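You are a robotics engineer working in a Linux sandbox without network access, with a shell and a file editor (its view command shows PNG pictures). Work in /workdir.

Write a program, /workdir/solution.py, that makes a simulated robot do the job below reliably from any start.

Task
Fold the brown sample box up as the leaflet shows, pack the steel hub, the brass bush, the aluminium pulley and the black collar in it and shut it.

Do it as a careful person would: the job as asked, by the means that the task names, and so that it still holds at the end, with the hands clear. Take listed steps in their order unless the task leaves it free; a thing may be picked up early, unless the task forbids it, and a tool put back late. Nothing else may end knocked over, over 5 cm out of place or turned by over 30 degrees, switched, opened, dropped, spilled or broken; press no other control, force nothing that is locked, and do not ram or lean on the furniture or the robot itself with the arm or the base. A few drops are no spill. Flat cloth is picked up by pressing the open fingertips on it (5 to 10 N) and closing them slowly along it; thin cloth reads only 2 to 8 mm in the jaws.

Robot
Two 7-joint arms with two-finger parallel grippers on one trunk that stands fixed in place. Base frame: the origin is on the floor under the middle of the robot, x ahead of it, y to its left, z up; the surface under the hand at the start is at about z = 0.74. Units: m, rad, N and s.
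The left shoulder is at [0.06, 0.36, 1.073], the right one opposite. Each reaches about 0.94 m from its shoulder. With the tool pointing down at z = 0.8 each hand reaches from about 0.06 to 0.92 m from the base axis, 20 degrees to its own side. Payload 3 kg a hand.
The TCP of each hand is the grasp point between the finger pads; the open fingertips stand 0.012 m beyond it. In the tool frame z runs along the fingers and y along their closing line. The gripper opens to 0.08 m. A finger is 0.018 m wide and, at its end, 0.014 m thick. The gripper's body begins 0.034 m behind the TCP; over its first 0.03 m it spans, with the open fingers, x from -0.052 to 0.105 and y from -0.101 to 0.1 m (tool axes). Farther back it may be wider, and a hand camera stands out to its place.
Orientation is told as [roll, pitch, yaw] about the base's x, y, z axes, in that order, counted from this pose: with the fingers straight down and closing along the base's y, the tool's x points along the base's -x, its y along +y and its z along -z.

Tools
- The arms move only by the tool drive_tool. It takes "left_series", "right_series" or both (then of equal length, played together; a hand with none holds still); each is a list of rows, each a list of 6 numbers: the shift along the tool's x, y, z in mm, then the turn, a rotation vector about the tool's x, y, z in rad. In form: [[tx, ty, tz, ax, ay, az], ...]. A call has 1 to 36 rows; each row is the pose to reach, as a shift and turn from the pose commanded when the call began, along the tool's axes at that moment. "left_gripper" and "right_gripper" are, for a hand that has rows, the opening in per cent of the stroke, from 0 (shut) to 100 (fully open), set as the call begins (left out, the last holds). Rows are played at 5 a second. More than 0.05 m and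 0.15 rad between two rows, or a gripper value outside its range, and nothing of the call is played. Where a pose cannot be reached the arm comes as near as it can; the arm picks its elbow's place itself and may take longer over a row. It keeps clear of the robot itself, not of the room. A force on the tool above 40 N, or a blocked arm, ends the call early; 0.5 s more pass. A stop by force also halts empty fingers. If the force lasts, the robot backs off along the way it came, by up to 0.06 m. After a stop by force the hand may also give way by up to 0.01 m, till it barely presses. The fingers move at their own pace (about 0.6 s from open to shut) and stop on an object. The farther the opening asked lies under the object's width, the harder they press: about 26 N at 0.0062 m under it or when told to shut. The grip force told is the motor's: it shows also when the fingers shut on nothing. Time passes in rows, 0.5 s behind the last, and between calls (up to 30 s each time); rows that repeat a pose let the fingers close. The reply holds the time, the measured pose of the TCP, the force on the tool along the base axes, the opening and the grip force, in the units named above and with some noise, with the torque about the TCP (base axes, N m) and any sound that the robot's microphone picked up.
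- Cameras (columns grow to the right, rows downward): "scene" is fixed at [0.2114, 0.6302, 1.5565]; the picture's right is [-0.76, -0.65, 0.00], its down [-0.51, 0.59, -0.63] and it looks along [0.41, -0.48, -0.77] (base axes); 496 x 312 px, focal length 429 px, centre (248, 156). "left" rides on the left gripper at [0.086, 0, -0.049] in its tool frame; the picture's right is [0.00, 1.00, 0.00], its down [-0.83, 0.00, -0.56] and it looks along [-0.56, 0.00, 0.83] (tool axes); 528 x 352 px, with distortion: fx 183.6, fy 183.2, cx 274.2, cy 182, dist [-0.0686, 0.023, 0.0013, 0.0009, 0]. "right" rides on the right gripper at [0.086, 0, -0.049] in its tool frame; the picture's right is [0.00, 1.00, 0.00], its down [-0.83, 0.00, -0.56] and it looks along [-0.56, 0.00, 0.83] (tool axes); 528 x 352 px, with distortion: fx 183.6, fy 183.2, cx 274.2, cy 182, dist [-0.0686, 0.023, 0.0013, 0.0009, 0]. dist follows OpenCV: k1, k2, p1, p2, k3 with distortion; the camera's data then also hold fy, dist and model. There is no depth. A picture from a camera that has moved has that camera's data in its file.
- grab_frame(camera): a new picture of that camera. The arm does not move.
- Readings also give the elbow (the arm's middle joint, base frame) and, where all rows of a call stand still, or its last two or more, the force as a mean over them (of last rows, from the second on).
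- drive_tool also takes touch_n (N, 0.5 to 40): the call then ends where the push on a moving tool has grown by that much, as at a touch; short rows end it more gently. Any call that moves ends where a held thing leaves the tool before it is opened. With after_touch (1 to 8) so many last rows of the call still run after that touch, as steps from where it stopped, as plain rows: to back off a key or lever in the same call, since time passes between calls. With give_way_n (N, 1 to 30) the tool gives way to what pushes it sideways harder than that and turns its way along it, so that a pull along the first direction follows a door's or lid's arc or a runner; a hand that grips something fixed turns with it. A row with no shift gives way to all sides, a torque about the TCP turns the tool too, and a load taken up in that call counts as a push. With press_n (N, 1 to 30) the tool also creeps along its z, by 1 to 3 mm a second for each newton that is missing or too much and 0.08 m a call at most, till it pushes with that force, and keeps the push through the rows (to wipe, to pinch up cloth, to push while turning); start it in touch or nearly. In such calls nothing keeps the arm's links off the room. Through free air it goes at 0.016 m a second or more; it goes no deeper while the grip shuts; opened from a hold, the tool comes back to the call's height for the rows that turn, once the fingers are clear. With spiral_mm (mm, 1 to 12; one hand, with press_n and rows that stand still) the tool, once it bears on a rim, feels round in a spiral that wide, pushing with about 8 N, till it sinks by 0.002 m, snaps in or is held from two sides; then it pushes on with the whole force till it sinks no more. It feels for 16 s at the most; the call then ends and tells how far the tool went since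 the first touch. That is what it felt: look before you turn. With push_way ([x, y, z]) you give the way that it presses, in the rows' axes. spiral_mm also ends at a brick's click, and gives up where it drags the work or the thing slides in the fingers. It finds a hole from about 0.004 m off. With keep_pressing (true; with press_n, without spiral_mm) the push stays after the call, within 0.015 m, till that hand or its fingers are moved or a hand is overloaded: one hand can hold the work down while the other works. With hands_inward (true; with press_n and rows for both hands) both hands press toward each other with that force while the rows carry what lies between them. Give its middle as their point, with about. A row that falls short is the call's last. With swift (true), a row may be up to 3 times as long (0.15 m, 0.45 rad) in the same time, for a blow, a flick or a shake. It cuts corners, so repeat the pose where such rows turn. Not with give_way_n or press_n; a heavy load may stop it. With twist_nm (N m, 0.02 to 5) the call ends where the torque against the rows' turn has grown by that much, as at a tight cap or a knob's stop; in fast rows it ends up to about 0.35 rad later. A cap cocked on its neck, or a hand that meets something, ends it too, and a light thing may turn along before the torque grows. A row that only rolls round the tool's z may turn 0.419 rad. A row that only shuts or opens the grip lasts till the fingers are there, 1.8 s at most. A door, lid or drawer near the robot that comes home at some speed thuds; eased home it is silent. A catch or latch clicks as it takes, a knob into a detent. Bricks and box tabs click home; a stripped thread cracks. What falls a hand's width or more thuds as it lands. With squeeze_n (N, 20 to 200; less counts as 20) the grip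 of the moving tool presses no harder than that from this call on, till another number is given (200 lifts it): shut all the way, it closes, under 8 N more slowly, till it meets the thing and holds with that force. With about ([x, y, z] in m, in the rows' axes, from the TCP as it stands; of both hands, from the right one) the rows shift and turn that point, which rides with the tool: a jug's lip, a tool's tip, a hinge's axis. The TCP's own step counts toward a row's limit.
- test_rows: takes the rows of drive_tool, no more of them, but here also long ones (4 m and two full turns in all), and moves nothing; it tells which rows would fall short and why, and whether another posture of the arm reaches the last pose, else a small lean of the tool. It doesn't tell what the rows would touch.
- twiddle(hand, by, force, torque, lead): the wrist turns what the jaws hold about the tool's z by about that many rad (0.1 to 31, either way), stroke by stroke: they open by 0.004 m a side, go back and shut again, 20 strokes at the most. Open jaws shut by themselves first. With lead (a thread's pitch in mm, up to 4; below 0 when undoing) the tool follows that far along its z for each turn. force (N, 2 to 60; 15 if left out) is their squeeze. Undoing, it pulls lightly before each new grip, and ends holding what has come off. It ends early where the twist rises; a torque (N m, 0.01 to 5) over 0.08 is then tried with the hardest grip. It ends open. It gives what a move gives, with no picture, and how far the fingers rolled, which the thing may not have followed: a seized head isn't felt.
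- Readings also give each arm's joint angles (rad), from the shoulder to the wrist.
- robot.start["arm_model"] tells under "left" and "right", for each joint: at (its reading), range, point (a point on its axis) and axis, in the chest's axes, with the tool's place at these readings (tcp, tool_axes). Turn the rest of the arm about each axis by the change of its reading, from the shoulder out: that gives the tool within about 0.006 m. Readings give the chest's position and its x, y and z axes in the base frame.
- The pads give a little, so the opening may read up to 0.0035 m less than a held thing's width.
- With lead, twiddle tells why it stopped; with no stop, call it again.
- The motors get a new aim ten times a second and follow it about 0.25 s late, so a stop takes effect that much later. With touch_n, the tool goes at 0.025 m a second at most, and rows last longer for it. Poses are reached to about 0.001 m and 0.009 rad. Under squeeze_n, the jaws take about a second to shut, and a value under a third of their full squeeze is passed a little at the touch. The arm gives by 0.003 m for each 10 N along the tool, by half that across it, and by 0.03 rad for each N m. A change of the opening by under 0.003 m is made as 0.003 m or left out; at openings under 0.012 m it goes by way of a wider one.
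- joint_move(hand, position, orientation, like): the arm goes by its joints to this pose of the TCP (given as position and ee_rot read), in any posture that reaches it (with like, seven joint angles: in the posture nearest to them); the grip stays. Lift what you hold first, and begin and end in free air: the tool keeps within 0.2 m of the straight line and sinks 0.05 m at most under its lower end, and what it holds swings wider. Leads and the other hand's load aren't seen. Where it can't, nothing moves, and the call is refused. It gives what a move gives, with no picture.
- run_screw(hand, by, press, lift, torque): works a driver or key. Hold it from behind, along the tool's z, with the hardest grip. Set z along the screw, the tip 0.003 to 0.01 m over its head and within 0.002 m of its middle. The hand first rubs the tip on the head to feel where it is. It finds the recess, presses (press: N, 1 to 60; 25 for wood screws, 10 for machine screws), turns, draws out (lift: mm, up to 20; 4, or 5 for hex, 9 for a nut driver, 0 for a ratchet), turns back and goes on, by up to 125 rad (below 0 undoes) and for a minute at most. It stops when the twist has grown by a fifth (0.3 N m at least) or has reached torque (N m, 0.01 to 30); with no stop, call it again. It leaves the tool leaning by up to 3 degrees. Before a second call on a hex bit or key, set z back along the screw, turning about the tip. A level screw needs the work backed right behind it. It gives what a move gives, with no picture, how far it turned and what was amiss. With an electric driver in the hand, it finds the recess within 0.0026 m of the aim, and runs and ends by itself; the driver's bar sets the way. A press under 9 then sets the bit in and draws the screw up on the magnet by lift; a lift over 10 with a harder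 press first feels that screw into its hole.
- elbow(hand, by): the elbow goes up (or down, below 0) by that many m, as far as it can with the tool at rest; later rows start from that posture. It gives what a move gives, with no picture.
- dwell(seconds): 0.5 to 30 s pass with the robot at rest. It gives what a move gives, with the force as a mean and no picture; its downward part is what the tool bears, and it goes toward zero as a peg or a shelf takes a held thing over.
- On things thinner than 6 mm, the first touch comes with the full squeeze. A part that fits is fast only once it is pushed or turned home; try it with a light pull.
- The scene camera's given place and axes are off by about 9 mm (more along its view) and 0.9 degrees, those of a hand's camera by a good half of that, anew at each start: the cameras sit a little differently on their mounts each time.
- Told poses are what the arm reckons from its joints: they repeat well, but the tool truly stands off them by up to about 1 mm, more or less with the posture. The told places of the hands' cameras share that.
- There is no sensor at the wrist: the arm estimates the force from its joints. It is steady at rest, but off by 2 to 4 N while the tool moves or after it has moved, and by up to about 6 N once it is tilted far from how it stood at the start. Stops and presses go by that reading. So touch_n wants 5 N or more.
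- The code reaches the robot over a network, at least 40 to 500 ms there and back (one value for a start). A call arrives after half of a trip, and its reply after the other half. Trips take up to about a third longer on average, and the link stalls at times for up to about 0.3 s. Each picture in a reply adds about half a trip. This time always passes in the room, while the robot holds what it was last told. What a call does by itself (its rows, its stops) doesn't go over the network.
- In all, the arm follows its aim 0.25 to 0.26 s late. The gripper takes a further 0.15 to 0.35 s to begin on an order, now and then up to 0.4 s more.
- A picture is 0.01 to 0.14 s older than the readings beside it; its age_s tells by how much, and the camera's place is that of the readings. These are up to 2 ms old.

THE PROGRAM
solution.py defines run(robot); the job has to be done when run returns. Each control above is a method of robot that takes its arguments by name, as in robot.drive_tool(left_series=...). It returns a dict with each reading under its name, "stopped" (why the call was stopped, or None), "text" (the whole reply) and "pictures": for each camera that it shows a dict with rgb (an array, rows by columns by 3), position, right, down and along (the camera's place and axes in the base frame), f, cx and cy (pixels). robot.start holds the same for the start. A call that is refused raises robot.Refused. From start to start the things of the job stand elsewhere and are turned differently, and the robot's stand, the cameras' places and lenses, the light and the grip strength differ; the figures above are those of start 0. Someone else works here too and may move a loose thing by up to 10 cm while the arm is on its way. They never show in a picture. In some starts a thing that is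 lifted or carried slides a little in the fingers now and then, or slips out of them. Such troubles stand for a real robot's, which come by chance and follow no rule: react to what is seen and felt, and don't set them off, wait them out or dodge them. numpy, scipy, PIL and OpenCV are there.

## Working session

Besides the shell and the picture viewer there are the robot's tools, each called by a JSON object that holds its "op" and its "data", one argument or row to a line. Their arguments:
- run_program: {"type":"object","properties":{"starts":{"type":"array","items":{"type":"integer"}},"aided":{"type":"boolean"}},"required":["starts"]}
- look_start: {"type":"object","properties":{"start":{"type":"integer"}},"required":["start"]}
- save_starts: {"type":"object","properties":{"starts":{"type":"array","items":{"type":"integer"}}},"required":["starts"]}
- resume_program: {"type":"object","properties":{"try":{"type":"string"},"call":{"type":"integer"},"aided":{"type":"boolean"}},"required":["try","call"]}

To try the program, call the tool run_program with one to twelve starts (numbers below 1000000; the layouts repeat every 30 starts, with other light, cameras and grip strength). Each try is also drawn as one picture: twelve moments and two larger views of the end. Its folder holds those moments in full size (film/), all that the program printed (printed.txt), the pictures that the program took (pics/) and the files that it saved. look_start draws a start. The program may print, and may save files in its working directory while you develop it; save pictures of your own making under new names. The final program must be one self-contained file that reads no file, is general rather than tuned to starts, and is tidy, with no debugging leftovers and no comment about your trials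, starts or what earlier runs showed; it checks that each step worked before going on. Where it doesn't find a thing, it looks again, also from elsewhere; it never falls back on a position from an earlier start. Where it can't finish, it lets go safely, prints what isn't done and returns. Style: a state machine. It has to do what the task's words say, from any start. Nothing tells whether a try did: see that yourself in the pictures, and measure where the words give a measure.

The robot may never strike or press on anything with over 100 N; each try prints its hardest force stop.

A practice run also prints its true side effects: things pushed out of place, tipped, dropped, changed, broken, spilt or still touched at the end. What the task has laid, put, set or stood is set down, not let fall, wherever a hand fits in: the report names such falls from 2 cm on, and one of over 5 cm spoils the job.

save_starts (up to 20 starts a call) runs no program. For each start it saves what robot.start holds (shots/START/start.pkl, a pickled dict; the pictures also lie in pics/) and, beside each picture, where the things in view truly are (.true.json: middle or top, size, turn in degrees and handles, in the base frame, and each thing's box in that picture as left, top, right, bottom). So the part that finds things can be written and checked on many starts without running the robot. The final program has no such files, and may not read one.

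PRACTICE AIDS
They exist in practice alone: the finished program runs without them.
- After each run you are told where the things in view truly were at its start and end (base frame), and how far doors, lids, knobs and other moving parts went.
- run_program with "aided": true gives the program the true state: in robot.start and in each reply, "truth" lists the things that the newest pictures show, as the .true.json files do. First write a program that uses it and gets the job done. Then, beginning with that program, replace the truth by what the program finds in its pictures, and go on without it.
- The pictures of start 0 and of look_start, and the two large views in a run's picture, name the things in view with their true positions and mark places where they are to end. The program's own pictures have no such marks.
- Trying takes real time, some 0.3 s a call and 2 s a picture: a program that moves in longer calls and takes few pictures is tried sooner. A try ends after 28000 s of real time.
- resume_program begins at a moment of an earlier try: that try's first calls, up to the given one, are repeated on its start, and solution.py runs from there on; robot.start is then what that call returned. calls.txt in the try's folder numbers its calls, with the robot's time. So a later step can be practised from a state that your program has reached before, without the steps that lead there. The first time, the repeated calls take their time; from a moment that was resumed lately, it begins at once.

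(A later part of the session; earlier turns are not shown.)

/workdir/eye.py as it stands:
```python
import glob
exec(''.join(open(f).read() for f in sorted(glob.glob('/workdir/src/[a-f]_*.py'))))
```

```bash
cd /workdir; wc -l src/*.py; cat mk.sh; cat tr.sh; ls runs | tail -15; cat v/inbox2.py
```

```text
   90 src/a_geometry.py
  112 src/b_box.py
  188 src/c_vision.py
  142 src/d_bench.py
  215 src/e_arms.py
  174 src/f_plan.py
  367 src/g_folds.py
  417 src/h_job.py
 1705 total
#!/bin/bash
# ./mk.sh final | ./mk.sh dev 'OPT=..;OPT=..' [patch.py]
cd /workdir; cat src/[a-z]_*.py > solution.py
if [ "$1" = dev ]; then cat dev.py >> solution.py; echo "TRUE_ANGLES=False;STOP=None;RESUME=None;TRIES=0;$2" >> solution.py; [ -n "$3" ] && cat $3 >> solution.py; fi
python3 -c "exec(open('solution.py').read())"
#!/bin/bash
# ./tr.sh RUN [from-pattern] [n]
f=$(ls -d /workdir/runs/$1*/ | head -1)trace.txt
awk -v p="${2:-.}" '$0~p && !d {d=1} d' $f | grep -v -E "hold_down:[0-9]+/(press|fly)|views_from|untwist|withdraw|raise_elbow" | sed -E 's/^([0-9]+) t[0-9]+ ([a-z_]+:[0-9]+\/)?/\1 /; s/ e[lr]-?[0-9]+j[-0-9.,]+//g; s/ +\| +$//; s/\(the readings.*//' | cut -c1-${4:-170} | head -n ${3:-60}
101_start6
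101_start9
102_start2
103_start0
103_start1
103_start14
103_start20
103_start21
103_start23
103_start25
103_start26
103_start28
103_start29
103_start3
103_start4
import sys,pickle,glob; sys.path.insert(0,'/workdir')
from eye import *
ims=[]
for f in sorted(glob.glob('/workdir/runs/10[01]_*/rec.pkl')):
    seen=set()
    for r in pickle.load(open(f,'rb')):
        if r['kind']!='part' or not r['floor'] or r['n'] in seen: continue
        seen.add(r['n']); c=Camera(); c.balance,c.mount=r['cams']['right']; v=View(c,r['pics'][0][1]); base=box_frame(r['true'])
        C=lattice(68,2.); C=C[np.abs(C[:,1])<58]
        P={k:carry(np.linalg.inv(base),q[:2]) for k,q in r['parts'].items()}; P={k:q for k,q in P.items() if (np.abs(q)<80).all()}
        d=np.array([np.linalg.norm(C-q,axis=1) for q in P.values()]+[np.full(len(C),99)]); o=f.split('/')[-2]+f" {r['n']}"
        for n in PARTS:
            s=likeness(v,n,carry(base,C),CARD); own=[s[np.linalg.norm(C-P[n],axis=1)<5].max()] if n in P else [np.nan]
            fr=np.where(d.min(0)>30,s,0); o+=f" {n[:3]} {own[0]:.2f}/{fr.max():.2f}"+(str(C[fr.argmax()]) if fr.max()>.1 else '')
        print(o)
        if f.split('/')[-2] in('101_start14','101_start10') and len(P)==3: ims.append(r['pics'][0][1]['rgb'])
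cv2.imwrite('/tmp/inbox.png',np.hstack(ims[:2])[...,::-1])
```

```bash
cd /workdir; cat src/d_bench.py
```

```text
# ---------------------------------------------------------------- seeing the table and the parts

CELL = 4.0
GRID_ORIGIN = np.array([100.0, -760.0])
GRID = GRID_ORIGIN + CELL * np.moveaxis(np.indices((270, 430)), 0, -1)

# name: (radius, height of the outer rim, radius of the bore, height)
PARTS = {
    'steel hub': (24, 7, 5.5, 20),
    'aluminium pulley': (24, 20, 4, 20),
    'black collar': (20, 17, 10, 17),
    'brass bush': (16, 21, 9, 21),
}


def disc(radius):
    return cv2.getStructuringElement(cv2.MORPH_ELLIPSE, (2 * radius + 1,) * 2)


def distance_to(mask):
    return CELL * np.minimum(cv2.distanceTransform((~mask).astype(np.uint8), cv2.DIST_L2, 5), 500)


def look_up(grid_map, points):
    cells = np.round((np.asarray(points) - GRID_ORIGIN) / CELL).astype(int)
    cells = np.clip(cells, 0, np.array(grid_map.shape) - 1)
    return grid_map[cells[..., 0], cells[..., 1]]


def covered(outlines):
    """The grid cells within the convex hull of each of the outlines."""
    mask = np.zeros(GRID.shape[:2], np.uint8)
    for outline in outlines:
        cells = np.round((outline - GRID_ORIGIN) / CELL).astype(np.int32)
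        cv2.fillConvexPoly(mask, cv2.convexHull(np.ascontiguousarray(cells[:, ::-1])), 1)
    return mask > 0


def top_view(view, box, height):
    """A view laid on the grid: its tint, its shade, and where it shows something other than the box."""
    pixels = view.project(np.dstack([GRID, np.full(GRID.shape[:2], height)]))
    hidden = sample(cv2.dilate(silhouette(view, box), disc(3)), pixels) > 0
    above_fingers = pixels[..., 1] < view.centre[1] + 0.3 * view.focal[1]
    return sample(view.tint, pixels), sample(view.shade, pixels), view.holds(pixels, 2) & above_fingers & ~hidden


class Bench:
    """Where the table top ends and what stands on it for good."""

    def __init__(self, views, box):
        blue = np.zeros(GRID.shape[:2], bool)
        for view in views:
            tint, _, shown = top_view(view, box, 0.0)
            blue |= shown & (cv2.GaussianBlur(tint, (0, 0), 1.5) < TABLE_TINT)
        _, labels = cv2.connectedComponents(cv2.morphologyEx(blue.astype(np.uint8), cv2.MORPH_OPEN, disc(4)))
        sizes = np.bincount(labels[labels > 0], minlength=1)
        if sizes.max() * CELL ** 2 < 400 ** 2:
            raise Setback('the table was not found')
        top = covered([GRID[labels == sizes.argmax()]])
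        rear = (GRID[..., 0] > GRID[top][:, 0].min() + 250) & top.any(axis=0)
        card = distance_to(covered([edge_points(panel_frames(box))[:, :2]])) < 12
        other = (rear & ~blue & ~card).astype(np.uint8)
        standing = other & cv2.dilate(cv2.morphologyEx(other, cv2.MORPH_OPEN, disc(14)), disc(6)) > 0
        self.margins = distance_to(~top) - distance_to(top)
        self.rooms = distance_to(standing) - distance_to(~standing)

    def margin(self, points):
        """How far points lie within the table's edge."""
        return look_up(self.margins, points)

    def room(self, points, height=0.0):
        """How far points at a height lie from the leaflet, which leans away from the robot."""
        return look_up(self.rooms, points - np.multiply.outer(height, (0.45, 0)))


def spot_parts(views, box, bench):
    """Rough places of the small things that lie on the table."""
    strange, weight = np.zeros((2, *GRID.shape[:2]), np.float32)
    for view in views:
        tint, shade, shown = top_view(view, box, 12.0)
        shown &= (bench.margins > 8) & (bench.rooms > 25) & (np.linalg.norm(GRID - SHOULDER['right'], axis=-1) < 930)
        plain = (shown & (tint < TABLE_TINT)).astype(np.float32)
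        usual_tint, usual_shade = (cv2.GaussianBlur(image * plain, (0, 0), 12) /
                                   (cv2.GaussianBlur(plain, (0, 0), 12) + 1e-6) for image in (tint, shade))
        unusual = np.clip((tint - usual_tint) / 0.12 + np.abs(shade - usual_shade) / 0.9, -0.3, 1)
        share = shown / (100 + np.linalg.norm(GRID - view.told[:2, 3], axis=-1)) ** 4
        strange += share * unusual
        weight += share
    strange = cv2.GaussianBlur(strange / (weight + 1e-20), (0, 0), 2.5)
    places = []
    while strange.max() > 0.72:
        places.append(GRID[np.unravel_index(strange.argmax(), strange.shape)])
        strange[np.linalg.norm(GRID - places[-1], axis=-1) < 38] = 0
    return places


def ring_step(view, image, centres, radius, height):
    """The change of an image outward across a level circle round each centre."""
    circle = unit(np.arange(0, 360, 20)).T
    levels = []
    for size in (radius - 2, radius + 2):
        points = centres[:, None] + size * circle
        levels.append(sample(image, view.project(np.dstack([points, np.full(points.shape[:2], height)]))))
    return levels[1] - levels[0]


def likeness(view, name, centres, floor):
    """How well a dark bore and a rim round each of these centres show the named part."""
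    radius, rim, bore, height = PARTS[name]
    dark = np.tanh(ring_step(view, view.shade, centres, bore, floor + height)).mean(axis=1)
    edge = np.tanh(np.abs(ring_step(view, view.shade, centres, radius, floor + rim))
                   + 4 * np.abs(ring_step(view, view.tint, centres, radius, floor + rim))).mean(axis=1)
    return np.maximum(dark, 0) * edge


def lattice(reach, step):
    offsets = np.arange(-reach, reach + 0.1, step)
    return np.stack(np.meshgrid(offsets, offsets), axis=-1).reshape(-1, 2)


def fit_part(view, centres, floor=0.0, names=tuple(PARTS)):
    """The part that best fits near one of these centres: (name, centre), or None."""
    found = []
    for name in names:
        near = centres[likeness(view, name, centres, floor).argmax()] + lattice(2, 0.4)
        scores = likeness(view, name, near, floor)
        found.append((scores.max(), name, near[scores.argmax()]))
    score, name, centre = max(found, key=lambda entry: entry[0])
    return (name, centre) if score > 0.22 else None


def parts_inside(view, base):
    """The parts on the floor of the box, as (radius, place in the box frame)."""
    centres, found = lattice(68, 2.0), {}
    centres = centres[np.abs(centres[:, 1]) < 58]
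    while len(found) < len(PARTS):
        part = fit_part(view, carry(base, centres), CARD, [name for name in PARTS if name not in found])
        if part is None:
            break
        found[part[0]] = carry(np.linalg.inv(base), part[1])
        centres = centres[np.linalg.norm(centres - found[part[0]], axis=1) > PARTS[part[0]][0] + 12]
    return [(PARTS[name][0], place) for name, place in found.items()]
```

```bash
cd /workdir; cat src/h_job.py
```

```text
# ---------------------------------------------------------------- the job

class Job:
    """A state machine. Each state is a method that checks its own work and gives the next state."""

    TRIES = 5
    SURVEY_PLACES = {'left': (410, 260, 450), 'right': (410, -200, 450)}
    STEPS = {
        'survey': 'finding the blank',
        'lay_blank': 'laying the blank ready',
        'fold_sides': 'folding the sides up',
        'fold_ears': 'turning the ears in',
        'fold_front': 'folding the front wall up',
        'lock_front': 'locking the inner wall',
        'fold_wings': 'folding the wings',
        'fold_flap': 'folding the flap',
        'fold_back': 'folding the back wall up',
        'pack': 'packing the parts',
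        'shut': 'shutting the lid',
    }

    def __init__(self, robot):
        self.robot = robot
        self.arms = Arms(robot)
        self.folder = Folder(self.arms)
        self.cameras = {hand: Camera() for hand in HANDS}
        self.box = self.bench = None
        self.places = {}         # the pose of the box for each stage

    def run(self, state='survey'):
        setbacks = dict.fromkeys(self.STEPS, 0)
        while state:
            try:
                state = getattr(self, state)()
            except (Setback, self.robot.Refused) as setback:
                print(f'Setback while {self.STEPS[state]}: {setback}')
                setbacks[state] += 1
                self.withdraw()
                if setbacks[state] >= self.TRIES:
                    undone = list(self.STEPS.values())[list(self.STEPS).index(state):]
                    print('Not done:', ', '.join(undone))
                    return
        print('The box is folded, packed and shut.')

    def withdraw(self):
        """Sets down what is held and backs the hands out along their fingers, one that bears on the box last."""
        arms = self.arms
        try:
            if arms.carrying and arms.width('right') > 20:
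                lowered = frame(origin=(0, 0, 15 - arms.aim['right'][2, 3])) @ arms.aim['right']
                arms.play({'right': lowered}, SLOW, touch_n=8)
            arms.carrying = False
            for hand in sorted(HANDS, key=lambda hand: arms.force(hand)[2]):
                if arms.aim[hand][2, 3] < 200:
                    if arms.width(hand) > 2:
                        arms.play({hand: arms.aim[hand]}, jaws={hand: np.clip(arms.width(hand) + 8, 48, STROKE)}, rest=3)
                    arms.play({hand: arms.aim[hand] @ frame(origin=(0, 0, -70))}, 8.0)
            arms.play({hand: frame(origin=(0, side * 70, 60)) @ arms.aim[hand]
                       for hand, side in zip(HANDS, (1, -1))}, 20.0)
        except Setback as setback:
            print(f'The hands stay where they are: {setback}')

    # ---- looking

    @property
    def base(self):
        return box_frame(self.box)

    def view(self, hand):
        return View(self.cameras[hand], self.robot.grab_frame(camera=hand)['pictures'][hand])

    def views_from(self, poses):
        self.arms.fly(poses, jaws=dict.fromkeys(poses, STROKE))
        return [self.view(hand) for hand in poses]

    def views_from_above(self):
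        self.arms.rise(160)
        self.arms.fly({hand: tool(TABLE, attitude(180), place) for hand, place in self.SURVEY_PLACES.items()},
                      jaws=dict.fromkeys(HANDS, STROKE))
        for hand in HANDS:
            self.arms.untwist(hand)
        return [self.view(hand) for hand in HANDS]

    def stand_aside(self, hand):
        self.arms.fly({hand: tool(TABLE, attitude(180), self.SURVEY_PLACES[hand])})

    def measure(self, views, guesses, creases):
        """Takes over the best of the boxes that the guesses lead to; gives how well it fits."""
        self.box, fit = max((locate(views, guess, creases) for guess in guesses),
                            key=lambda found: overlap(views, found[0]))
        return fit

    def look_from_above(self, *creases):
        views, expected = self.views_from_above(), self.box
        if (self.measure(views, [expected], creases) < 0.5
                and self.measure(views, [expected, search(views, expected)], creases) < 0.2):
            self.box = expected
            raise Setback('the box was not seen')
        return views

    def look(self, *creases, shapes=({},)):
        """Measures the box's pose and the named creases, from its ends or, once the lid is up, from its sides."""
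        def poses(**stands):
            return {hand: tool(self.base, attitude(azimuth), place) for hand, (azimuth, place) in stands.items()}

        if self.arms.is_twisted():
            self.views_from_above()
        if self.box['back'] < 20:
            views = self.views_from(poses(left=(90, (0, 260, 170)), right=(-90, (0, -120, 170))))
        else:
            self.arms.rise(190)
            stands = poses(left=(180, (-140, 40, 190)), right=(0, (140, 40, 190)))
            nearest_first = sorted(HANDS, key=lambda hand: apart(self.arms.aim[hand], self.base)[0])
            views = [self.views_from({hand: stands[hand]})[0] for hand in nearest_first]
        if self.measure(views, [{**self.box, **shape} for shape in shapes], creases) < 0.5:
            self.look_from_above(*creases)

    def verify(self, creases, expected, least, most=180):
        """Looks whether creases that were just folded have come to rest where they should."""
        self.box.update(dict.fromkeys(creases, expected))
        self.look(*creases)
        for name in creases:
            if not least <= self.box[name] <= most:
                raise Setback(f'the {name} stands at {self.box[name]:.0f} degrees')

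    def calibrate(self):
        """Finds how the cameras sit on the hands, from views of the flat blank from all round."""
        views = self.views_from_above()
        for hand in HANDS:
            home = self.arms.aim[hand]
            side = 1 if hand == 'left' else -1
            for azimuth, shift, height in ((180, (0, -110), 220), (180, (0, 110), 170), (180 - 90 * side, (0, 0), 200),
                                           (180 - 170 * side, (0, 0), 240)):
                place = carry(self.base, MIDDLE) + (shift[0], side * shift[1]) + 30 * unit(azimuth)
                place[1] = side * max(side * place[1], -90)
                while (self.bench.room(carry(flat(*place, azimuth), HAND_OUTLINE)).min() < 10
                       or np.linalg.norm(place - SHOULDER[hand]) > 700) and place[0] > 380:
                    place[0] -= 10
                views += self.views_from({hand: tool(TABLE, attitude(azimuth), (*place, height))})
            self.arms.fly({hand: home})
        self.box, _ = locate(views[:2], self.box)
        self.box, fit = refine(views, self.box, POSE, list(self.cameras.values()), (10, 6, 3, 2))
        if fit < 0.6:
            raise Setback('the views of the blank do not agree')

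    # ---- moving things about

    def take(self, place, others):
        """Picks up the part that lies near a place with the right hand; gives its radius and the hand's lean."""
        for _ in range(5):
            lean = grasp_lean(place)
            rotation = grasp_attitude(place, lean, others, self.box, self.bench)
            if self.box['back'] > 20:
                self.arms.rise(150, ['right'])
                self.arms.fly({'right': round_part(TABLE, rotation, place)(150)})
            found = fit_part(*self.views_from({'right': round_part(TABLE, rotation, place)(90)}), place + lattice(36, 2))
            if found is None:
                raise Missing('the part is not where it was seen')
            (name, place), moved = found, np.linalg.norm(found[1] - place)
            if moved < 8 and self.grasp(PARTS[name][0], round_part(TABLE, rotation, place)):
                return PARTS[name][0], lean
        raise Setback(f'the {name} could not be gripped')

    def grasp(self, radius, pose_at):
        """Closes the right hand on a part and lifts it a little; if that fails, leaves it and gives False."""
        arms = self.arms
        arms.move({'right': pose_at(60)}, jaws={'right': 2 * radius + 18})
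        arms.move({'right': pose_at(11)}, WARY)
        if arms.force('right')[2] < 10:
            arms.move({'right': pose_at(self.folder.level['right'] + 3.5)}, SLOW)
            arms.grip('right', 0, squeeze_n=40)
            if abs(arms.width('right') + 1.5 - 2 * radius) < 3:
                arms.carrying = True
                arms.move({'right': pose_at(16)}, 3.0)
                return True
            arms.grip('right', 2 * radius + 18)
        arms.move({'right': pose_at(60)}, WARY)
        return False

    def put(self, radius, pose_at, floor):
        """Sets the held part down on a floor of that height."""
        arms, height = self.arms, floor + self.folder.level['right'] + 3
        arms.move({'right': pose_at(height + 12)}, WARY)
        arms.move({'right': pose_at(height)}, 0.8)
        arms.carrying = False
        arms.grip('right', 2 * radius + 5)
        arms.move({'right': pose_at(height + 25)}, WARY)
        arms.rise(110, ['right'])

    def busy_map(self, frames=()):
        """The distance from where the box will be worked on, or dragged along these frames."""
        return distance_to(covered([carry(flat(*pose), stage.zone) for stage, pose in self.places.items()]
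                                   + [carry(pose, footprint(self.box)) for pose in frames]))

    def park(self, place, others, busy):
        """Moves a part to a free place within easy reach, and gives that place."""
        goal = parking_place(self.bench, busy, others, place)
        radius, lean = self.take(place, others)
        at_goal = round_part(TABLE, grasp_attitude(goal, lean, others, self.box, self.bench), goal)
        height = 35 if self.box['front'] < 20 else 70
        self.arms.rise(height + 12, ['right'], BRISK)
        self.arms.fly({'right': at_goal(height)})
        self.put(radius, at_goal, 0.0)
        return goal

    def clear_table(self, frames):
        """Parks the parts that lie in the box's way or almost out of reach."""
        busy, empty = self.busy_map(frames[1:]), []
        for _ in range(6):
            parts = [place for place in spot_parts(self.look_from_above(), self.box, self.bench)
                     if sum(np.linalg.norm(place - other) < 20 for other in empty) < 2]
            in_the_way = [number for number, place in enumerate(parts)
                          if look_up(busy, place) < 28 or grasp_lean(place)]
            if not in_the_way:
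                return
            for number in sorted(in_the_way, key=lambda number: parts[number][1]):
                try:
                    parts[number] = self.park(parts[number], parts[:number] + parts[number + 1:], busy)
                except Missing:
                    empty.append(parts[number])
                    break
        raise Setback('a part keeps lying in the way')

    def find_parts(self):
        """The places of the parts on the table; if none shows from above, both hands look from elsewhere."""
        parts = spot_parts(self.look_from_above(), self.box, self.bench)
        for shift in ((130, 100, -90), (130, -160, -90), (-40, -160, -90)):
            if parts:
                return parts
            parts = spot_parts(self.views_from({hand: tool(TABLE, attitude(180), np.add(place, shift))
                                                for hand, place in self.SURVEY_PLACES.items()}), self.box, self.bench)
        return parts

    def pack_part(self, place, others, inside):
        """Takes a part from the table into the box; gives its radius and its place there."""
        if grasp_lean(place):
            place = self.park(place, others, self.busy_map())
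        radius, _ = self.take(place, others)
        goal = place_inside(radius, inside)

        def in_box(height):
            return tool(self.base, attitude(-90), (*goal, height))

        self.arms.rise(80, ['right'], BRISK)
        beside_lid = carry(np.linalg.inv(self.base), place)[1] - 30
        if beside_lid > 0:
            self.arms.move({'right': frame(origin=-beside_lid * self.base[:3, 1]) @ self.arms.aim['right']})
        self.arms.fly({'right': in_box(68)})
        self.put(radius, in_box, CARD)
        return radius, goal

    def drag(self, frames):
        hand, point, azimuth, frames = choose_drag(self.box, frames, self.bench)

        def on_card(pose, height):
            return tool(pose, attitude(azimuth), (*point, height))

        self.arms.fly({hand: on_card(frames[0], 110)}, jaws={hand: STROKE})
        self.arms.move({hand: on_card(frames[0], 55)}, BRISK)
        height = self.arms.press(hand, lambda z: on_card(frames[0], z), CARD + self.folder.level[hand], 19)
        self.arms.play({hand: [on_card(pose, height) for pose in frames]}, 2.5, 1.5)
        self.arms.rise(60, [hand], WARY)
        reached = self.arms.aim[hand] @ np.linalg.inv(on_card(TABLE, 48))
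        self.box.update(x=reached[0, 3], y=reached[1, 3], yaw=bearing(reached[:, 0]))

    def is_laid(self, stage):
        """Whether the box lies near its place for a stage, with hardly less room than was planned."""
        poses = np.array([[self.box[key] for key in POSE], self.places[stage]])
        distance, angle = apart(*(flat(*pose) @ flat(*stage.centre) for pose in poses))
        slack, planned = stage.slack(self.bench, poses)
        return distance < 20 and angle < 6 and slack > min(12, planned - 8)

    def lay(self, stage):
        """Drags the box to its place for a stage, unless it lies there."""
        for drags in range(10):
            if self.is_laid(stage):
                if drags:
                    self.look()
                return
            self.clear_table(route(self.box, self.places[stage], self.bench))
            self.drag(route(self.box, self.places[stage], self.bench))
            self.look_from_above()
        raise Setback('the box would not slide to its place')

    def get_ready(self, stage, *creases):
        self.look(*creases)
        self.lay(stage)

    def pair(self, offset, y):
        """For each hand the frame of its crease of a pair, with x across the panel."""
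        return {hand: self.base @ flat(sign * offset, y, 90 - 90 * sign) for hand, sign in zip(HANDS, (-1, 1))}

    # ---- the states

    def survey(self):
        views = self.views_from_above()
        self.box = search(views, new_box(0, 0, 0))
        self.bench = Bench(views, self.box)
        self.calibrate()
        self.bench = Bench(views, self.box)
        self.places = {**plan(self.bench, EDGE_STAGE, TRAY_STAGE), **plan(self.bench, WING_STAGE),
                       **plan(self.bench, LID_STAGE)}
        return 'lay_blank'

    def lay_blank(self):
        self.look_from_above()
        self.lay(EDGE_STAGE)
        self.calibrate()
        return 'fold_sides'

    def fold_sides(self):
        self.look('left side', 'right side')
        for hand, sign, stage in zip(HANDS, (-1, 1), (EDGE_STAGE, TRAY_STAGE)):
            side = f'{hand} side'
            if self.box[side] < 12:
                self.lay(stage)
                self.folder.fold_panel(hand, self.pair(HALF_X, 0)[hand], SIDE, 0, None,
                                       self.base, (-sign * 48, sign * 25), 45 + sign * 90, 12)
                self.verify([side], 22, 12)
        for hand, sign in zip(HANDS, (-1, 1)):
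            side = f'{hand} side'
            if self.box[side] < 76:
                self.lay(TRAY_STAGE)
                self.folder.fold_panel(hand, self.pair(HALF_X, 0)[hand], SIDE, self.box[side], 148,
                                       self.base, (0, sign * 150), sign * 90, 0)
                self.verify([side], 86, 76, 100)
        return 'fold_ears'

    def fold_ears(self):
        for end, word in ((-1, 'front'), (1, 'back')):
            names = [f'{hand} {word} ear' for hand in HANDS]
            self.get_ready(TRAY_STAGE, *names)
            ears = [(sign, self.box[f'{hand} side']) for hand, sign in (('right', 1), ('left', -1))
                    if self.box[f'{hand} {word} ear'] < 70]
            if ears:
                self.folder.turn_ears(self.base, end, ears, 142)
                self.verify(names, 85, 70)
                self.box.update(dict.fromkeys(names, 85))
        return 'fold_front'

    def fold_front(self):
        self.get_ready(EDGE_STAGE, 'front', 'top', 'left side', 'right side')
        if self.box['front'] < 18:
            self.folder.set_sides(self.pair(HALF_X, 0))
            self.folder.raise_front(self.base, self.box)
            self.box.update({'top': 27, 'left side': 84, 'right side': 84})
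            self.verify(['front'], 30, 18)
        return 'lock_front'

    def lock_front(self):
        raised, sprung_back = {'front': 30, 'top': 27, 'inner': 0}, {'front': 52, 'top': 36, 'inner': 72}
        locked = {'front': 90, 'top': 80, 'inner': 99, 'left side': 89, 'right side': 89,
                  'left front ear': 90, 'right front ear': 90}
        self.look('front', shapes=(raised, sprung_back))
        if self.box['front'] < 82:
            self.lay(EDGE_STAGE)
            self.folder.roll_front(self.base, self.box)
            self.folder.press_front(self.base)
            self.box.update(locked)
            self.verify(['front'], 90, 82)
        self.box.update(locked)
        return 'fold_wings'

    def fold_wings(self):
        self.get_ready(WING_STAGE, 'left wing', 'right wing')
        for hand, sign in zip(HANDS, (-1, 1)):
            wing = f'{hand} wing'
            if self.box[wing] < 87:
                self.folder.fold_panel(hand, self.pair(WING_X, 207)[hand], WING, self.box[wing], 156,
                                       self.base, (-sign * 52, 207), 90 + 90 * sign, 14)
                self.verify([wing], 93, 87)
        return 'fold_flap'

    def fold_flap(self):
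        self.get_ready(LID_STAGE, 'flap')
        if self.box['flap'] < 48:
            self.folder.fold_panel('left', self.base @ flat(0, FLAP_Y, 90), FLAP, self.box['flap'], 97,
                                   self.base, (0, 150), -90, 0)
            self.verify(['flap'], 58, 48)
        return 'fold_back'

    def fold_back(self):
        self.get_ready(LID_STAGE, 'back')
        if self.box['back'] < 25:
            self.folder.raise_back(self.base)
            self.verify(['back'], 42, 25)
        return 'pack'

    def pack(self):
        for _ in range(5):
            self.look('back')
            self.stand_aside('left')
            inside = parts_inside(*self.views_from({'right': tool(self.base, attitude(-90), (0, 20, 130))}), self.base)
            if len(inside) == len(PARTS):
                return 'shut'
            parts = self.find_parts()
            if not parts:
                raise Setback('a part was not found')
            while parts and len(inside) < len(PARTS):
                with suppress(Missing):
                    inside.append(self.pack_part(parts.pop(0), parts, inside))
        raise Setback('not all parts are seen in the box')

    def shut(self):
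        self.look('back', 'lid')
        if self.box['back'] + self.box['lid'] < 165:
            self.folder.shut_lid(self.base, self.box)
            self.box.update(back=88, flap=88)
            self.verify(['lid'], 90, 77)
        self.stand_aside('left')
        self.folder.level_lid(self.base)
        self.verify(['lid'], 92, 87)
        return None


def run(robot):
    Job(robot).run()
```

```bash
cd /workdir; sed -i 's/10\[01\]_\*/103_*/; s/101_start14/103_start1/; s/101_start10/103_start21/; s/len(P)==3/len(P)==4/' v/inbox2.py; python3 v/inbox2.py | cut -c1-150
```

```text
103_start0 648 ste nan/0.01 alu nan/0.01 bla nan/0.05 bra nan/0.09
103_start0 722 ste nan/0.08 alu 0.88/0.08 bla 0.30/0.08 bra 0.83/0.11[-20. -56.]
103_start0 750 ste 0.61/0.10 alu 0.90/0.10 bla 0.27/0.09 bra 0.80/0.13[-18. -56.]
103_start1 540 ste nan/0.03 alu nan/0.03 bla nan/0.04 bra nan/0.06
103_start1 617 ste 0.35/0.09 alu 0.74/0.08 bla 0.18/0.08 bra 0.52/0.12[-56. -54.]
103_start1 639 ste 0.37/0.08 alu 0.72/0.09 bla 0.18/0.09 bra 0.52/0.11[-54. -54.]
103_start1 661 ste 0.35/0.09 alu 0.75/0.09 bla 0.19/0.09 bra 0.52/0.10
103_start14 727 ste nan/0.01 alu nan/0.01 bla nan/0.13[-68. -56.] bra nan/0.08
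103_start14 805 ste 0.63/0.09 alu 0.86/0.11[-18. -54.] bla 0.25/0.16[-68. -56.] bra 0.75/0.11[-68. -56.]
103_start20 513 ste nan/0.01 alu nan/0.01 bla nan/0.06 bra nan/0.07
103_start20 590 ste 0.62/0.11[-14. -54.] alu 0.91/0.13[-14. -54.] bla 0.29/0.10 bra 0.83/0.10[-12. -54.]
103_start21 510 ste nan/0.03 alu nan/0.03 bla nan/0.09 bra nan/0.12[ 68. -56.]
103_start21 588 ste 0.63/0.13[-58. -50.] alu 0.80/0.21[ 12. -46.] bla 0.20/0.11[-56. -56.] bra 0.36/0.13[-52. -56.]
103_start21 607 ste 0.63/0.12[-60. -48.] alu 0.82/0.18[ 12. -46.] bla 0.17/0.12[-56. -56.] bra 0.37/0.13[-52. -56.]
103_start21 628 ste 0.62/0.12[-60. -48.] alu 0.82/0.19[ 12. -46.] bla 0.18/0.12[-56. -56.] bra 0.37/0.14[-54. -56.]
103_start21 649 ste 0.63/0.13[ 12. -46.] alu 0.82/0.23[ 12. -46.] bla 0.19/0.11[ 68. -56.] bra 0.35/0.12[-54. -56.]
103_start25 616 ste nan/0.02 alu nan/0.02 bla nan/0.03 bra nan/0.03
103_start25 641 ste nan/0.02 alu nan/0.02 bla nan/0.03 bra nan/0.04
103_start25 715 ste 0.65/0.09 alu 0.85/0.09 bla nan/0.06 bra 0.85/0.10
103_start25 743 ste 0.65/0.07 alu 0.85/0.07 bla 0.48/0.05 bra 0.85/0.11[-28.   4.]
103_start26 669 ste nan/0.01 alu nan/0.02 bla nan/0.02 bra nan/0.01
103_start26 745 ste 0.63/0.08 alu 0.88/0.12[ 12. -46.] bla 0.38/0.06 bra 0.82/0.09
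103_start28 526 ste nan/0.02 alu nan/0.02 bla nan/0.01 bra nan/0.03
103_start28 604 ste 0.69/0.10[-16. -54.] alu 0.87/0.15[-18. -54.] bla 0.45/0.08 bra 0.85/0.10
103_start3 488 ste nan/0.04 alu nan/0.04 bla nan/0.10 bra nan/0.12[ 68. -56.]
103_start3 560 ste 0.68/0.12[ 10. -48.] alu 0.82/0.17[ 10. -48.] bla nan/0.12[-54. -56.] bra 0.41/0.14[ 68. -56.]
103_start3 589 ste 0.69/0.13[ 10. -48.] alu 0.84/0.15[ 10. -48.] bla 0.24/0.13[-54. -56.] bra 0.40/0.14[-50. -56.]
103_start4 608 ste nan/0.02 alu nan/0.02 bla nan/0.05 bra nan/0.08
103_start4 686 ste 0.65/0.09 alu 0.84/0.08 bla 0.37/0.07 bra 0.83/0.10[-20. -56.]
```

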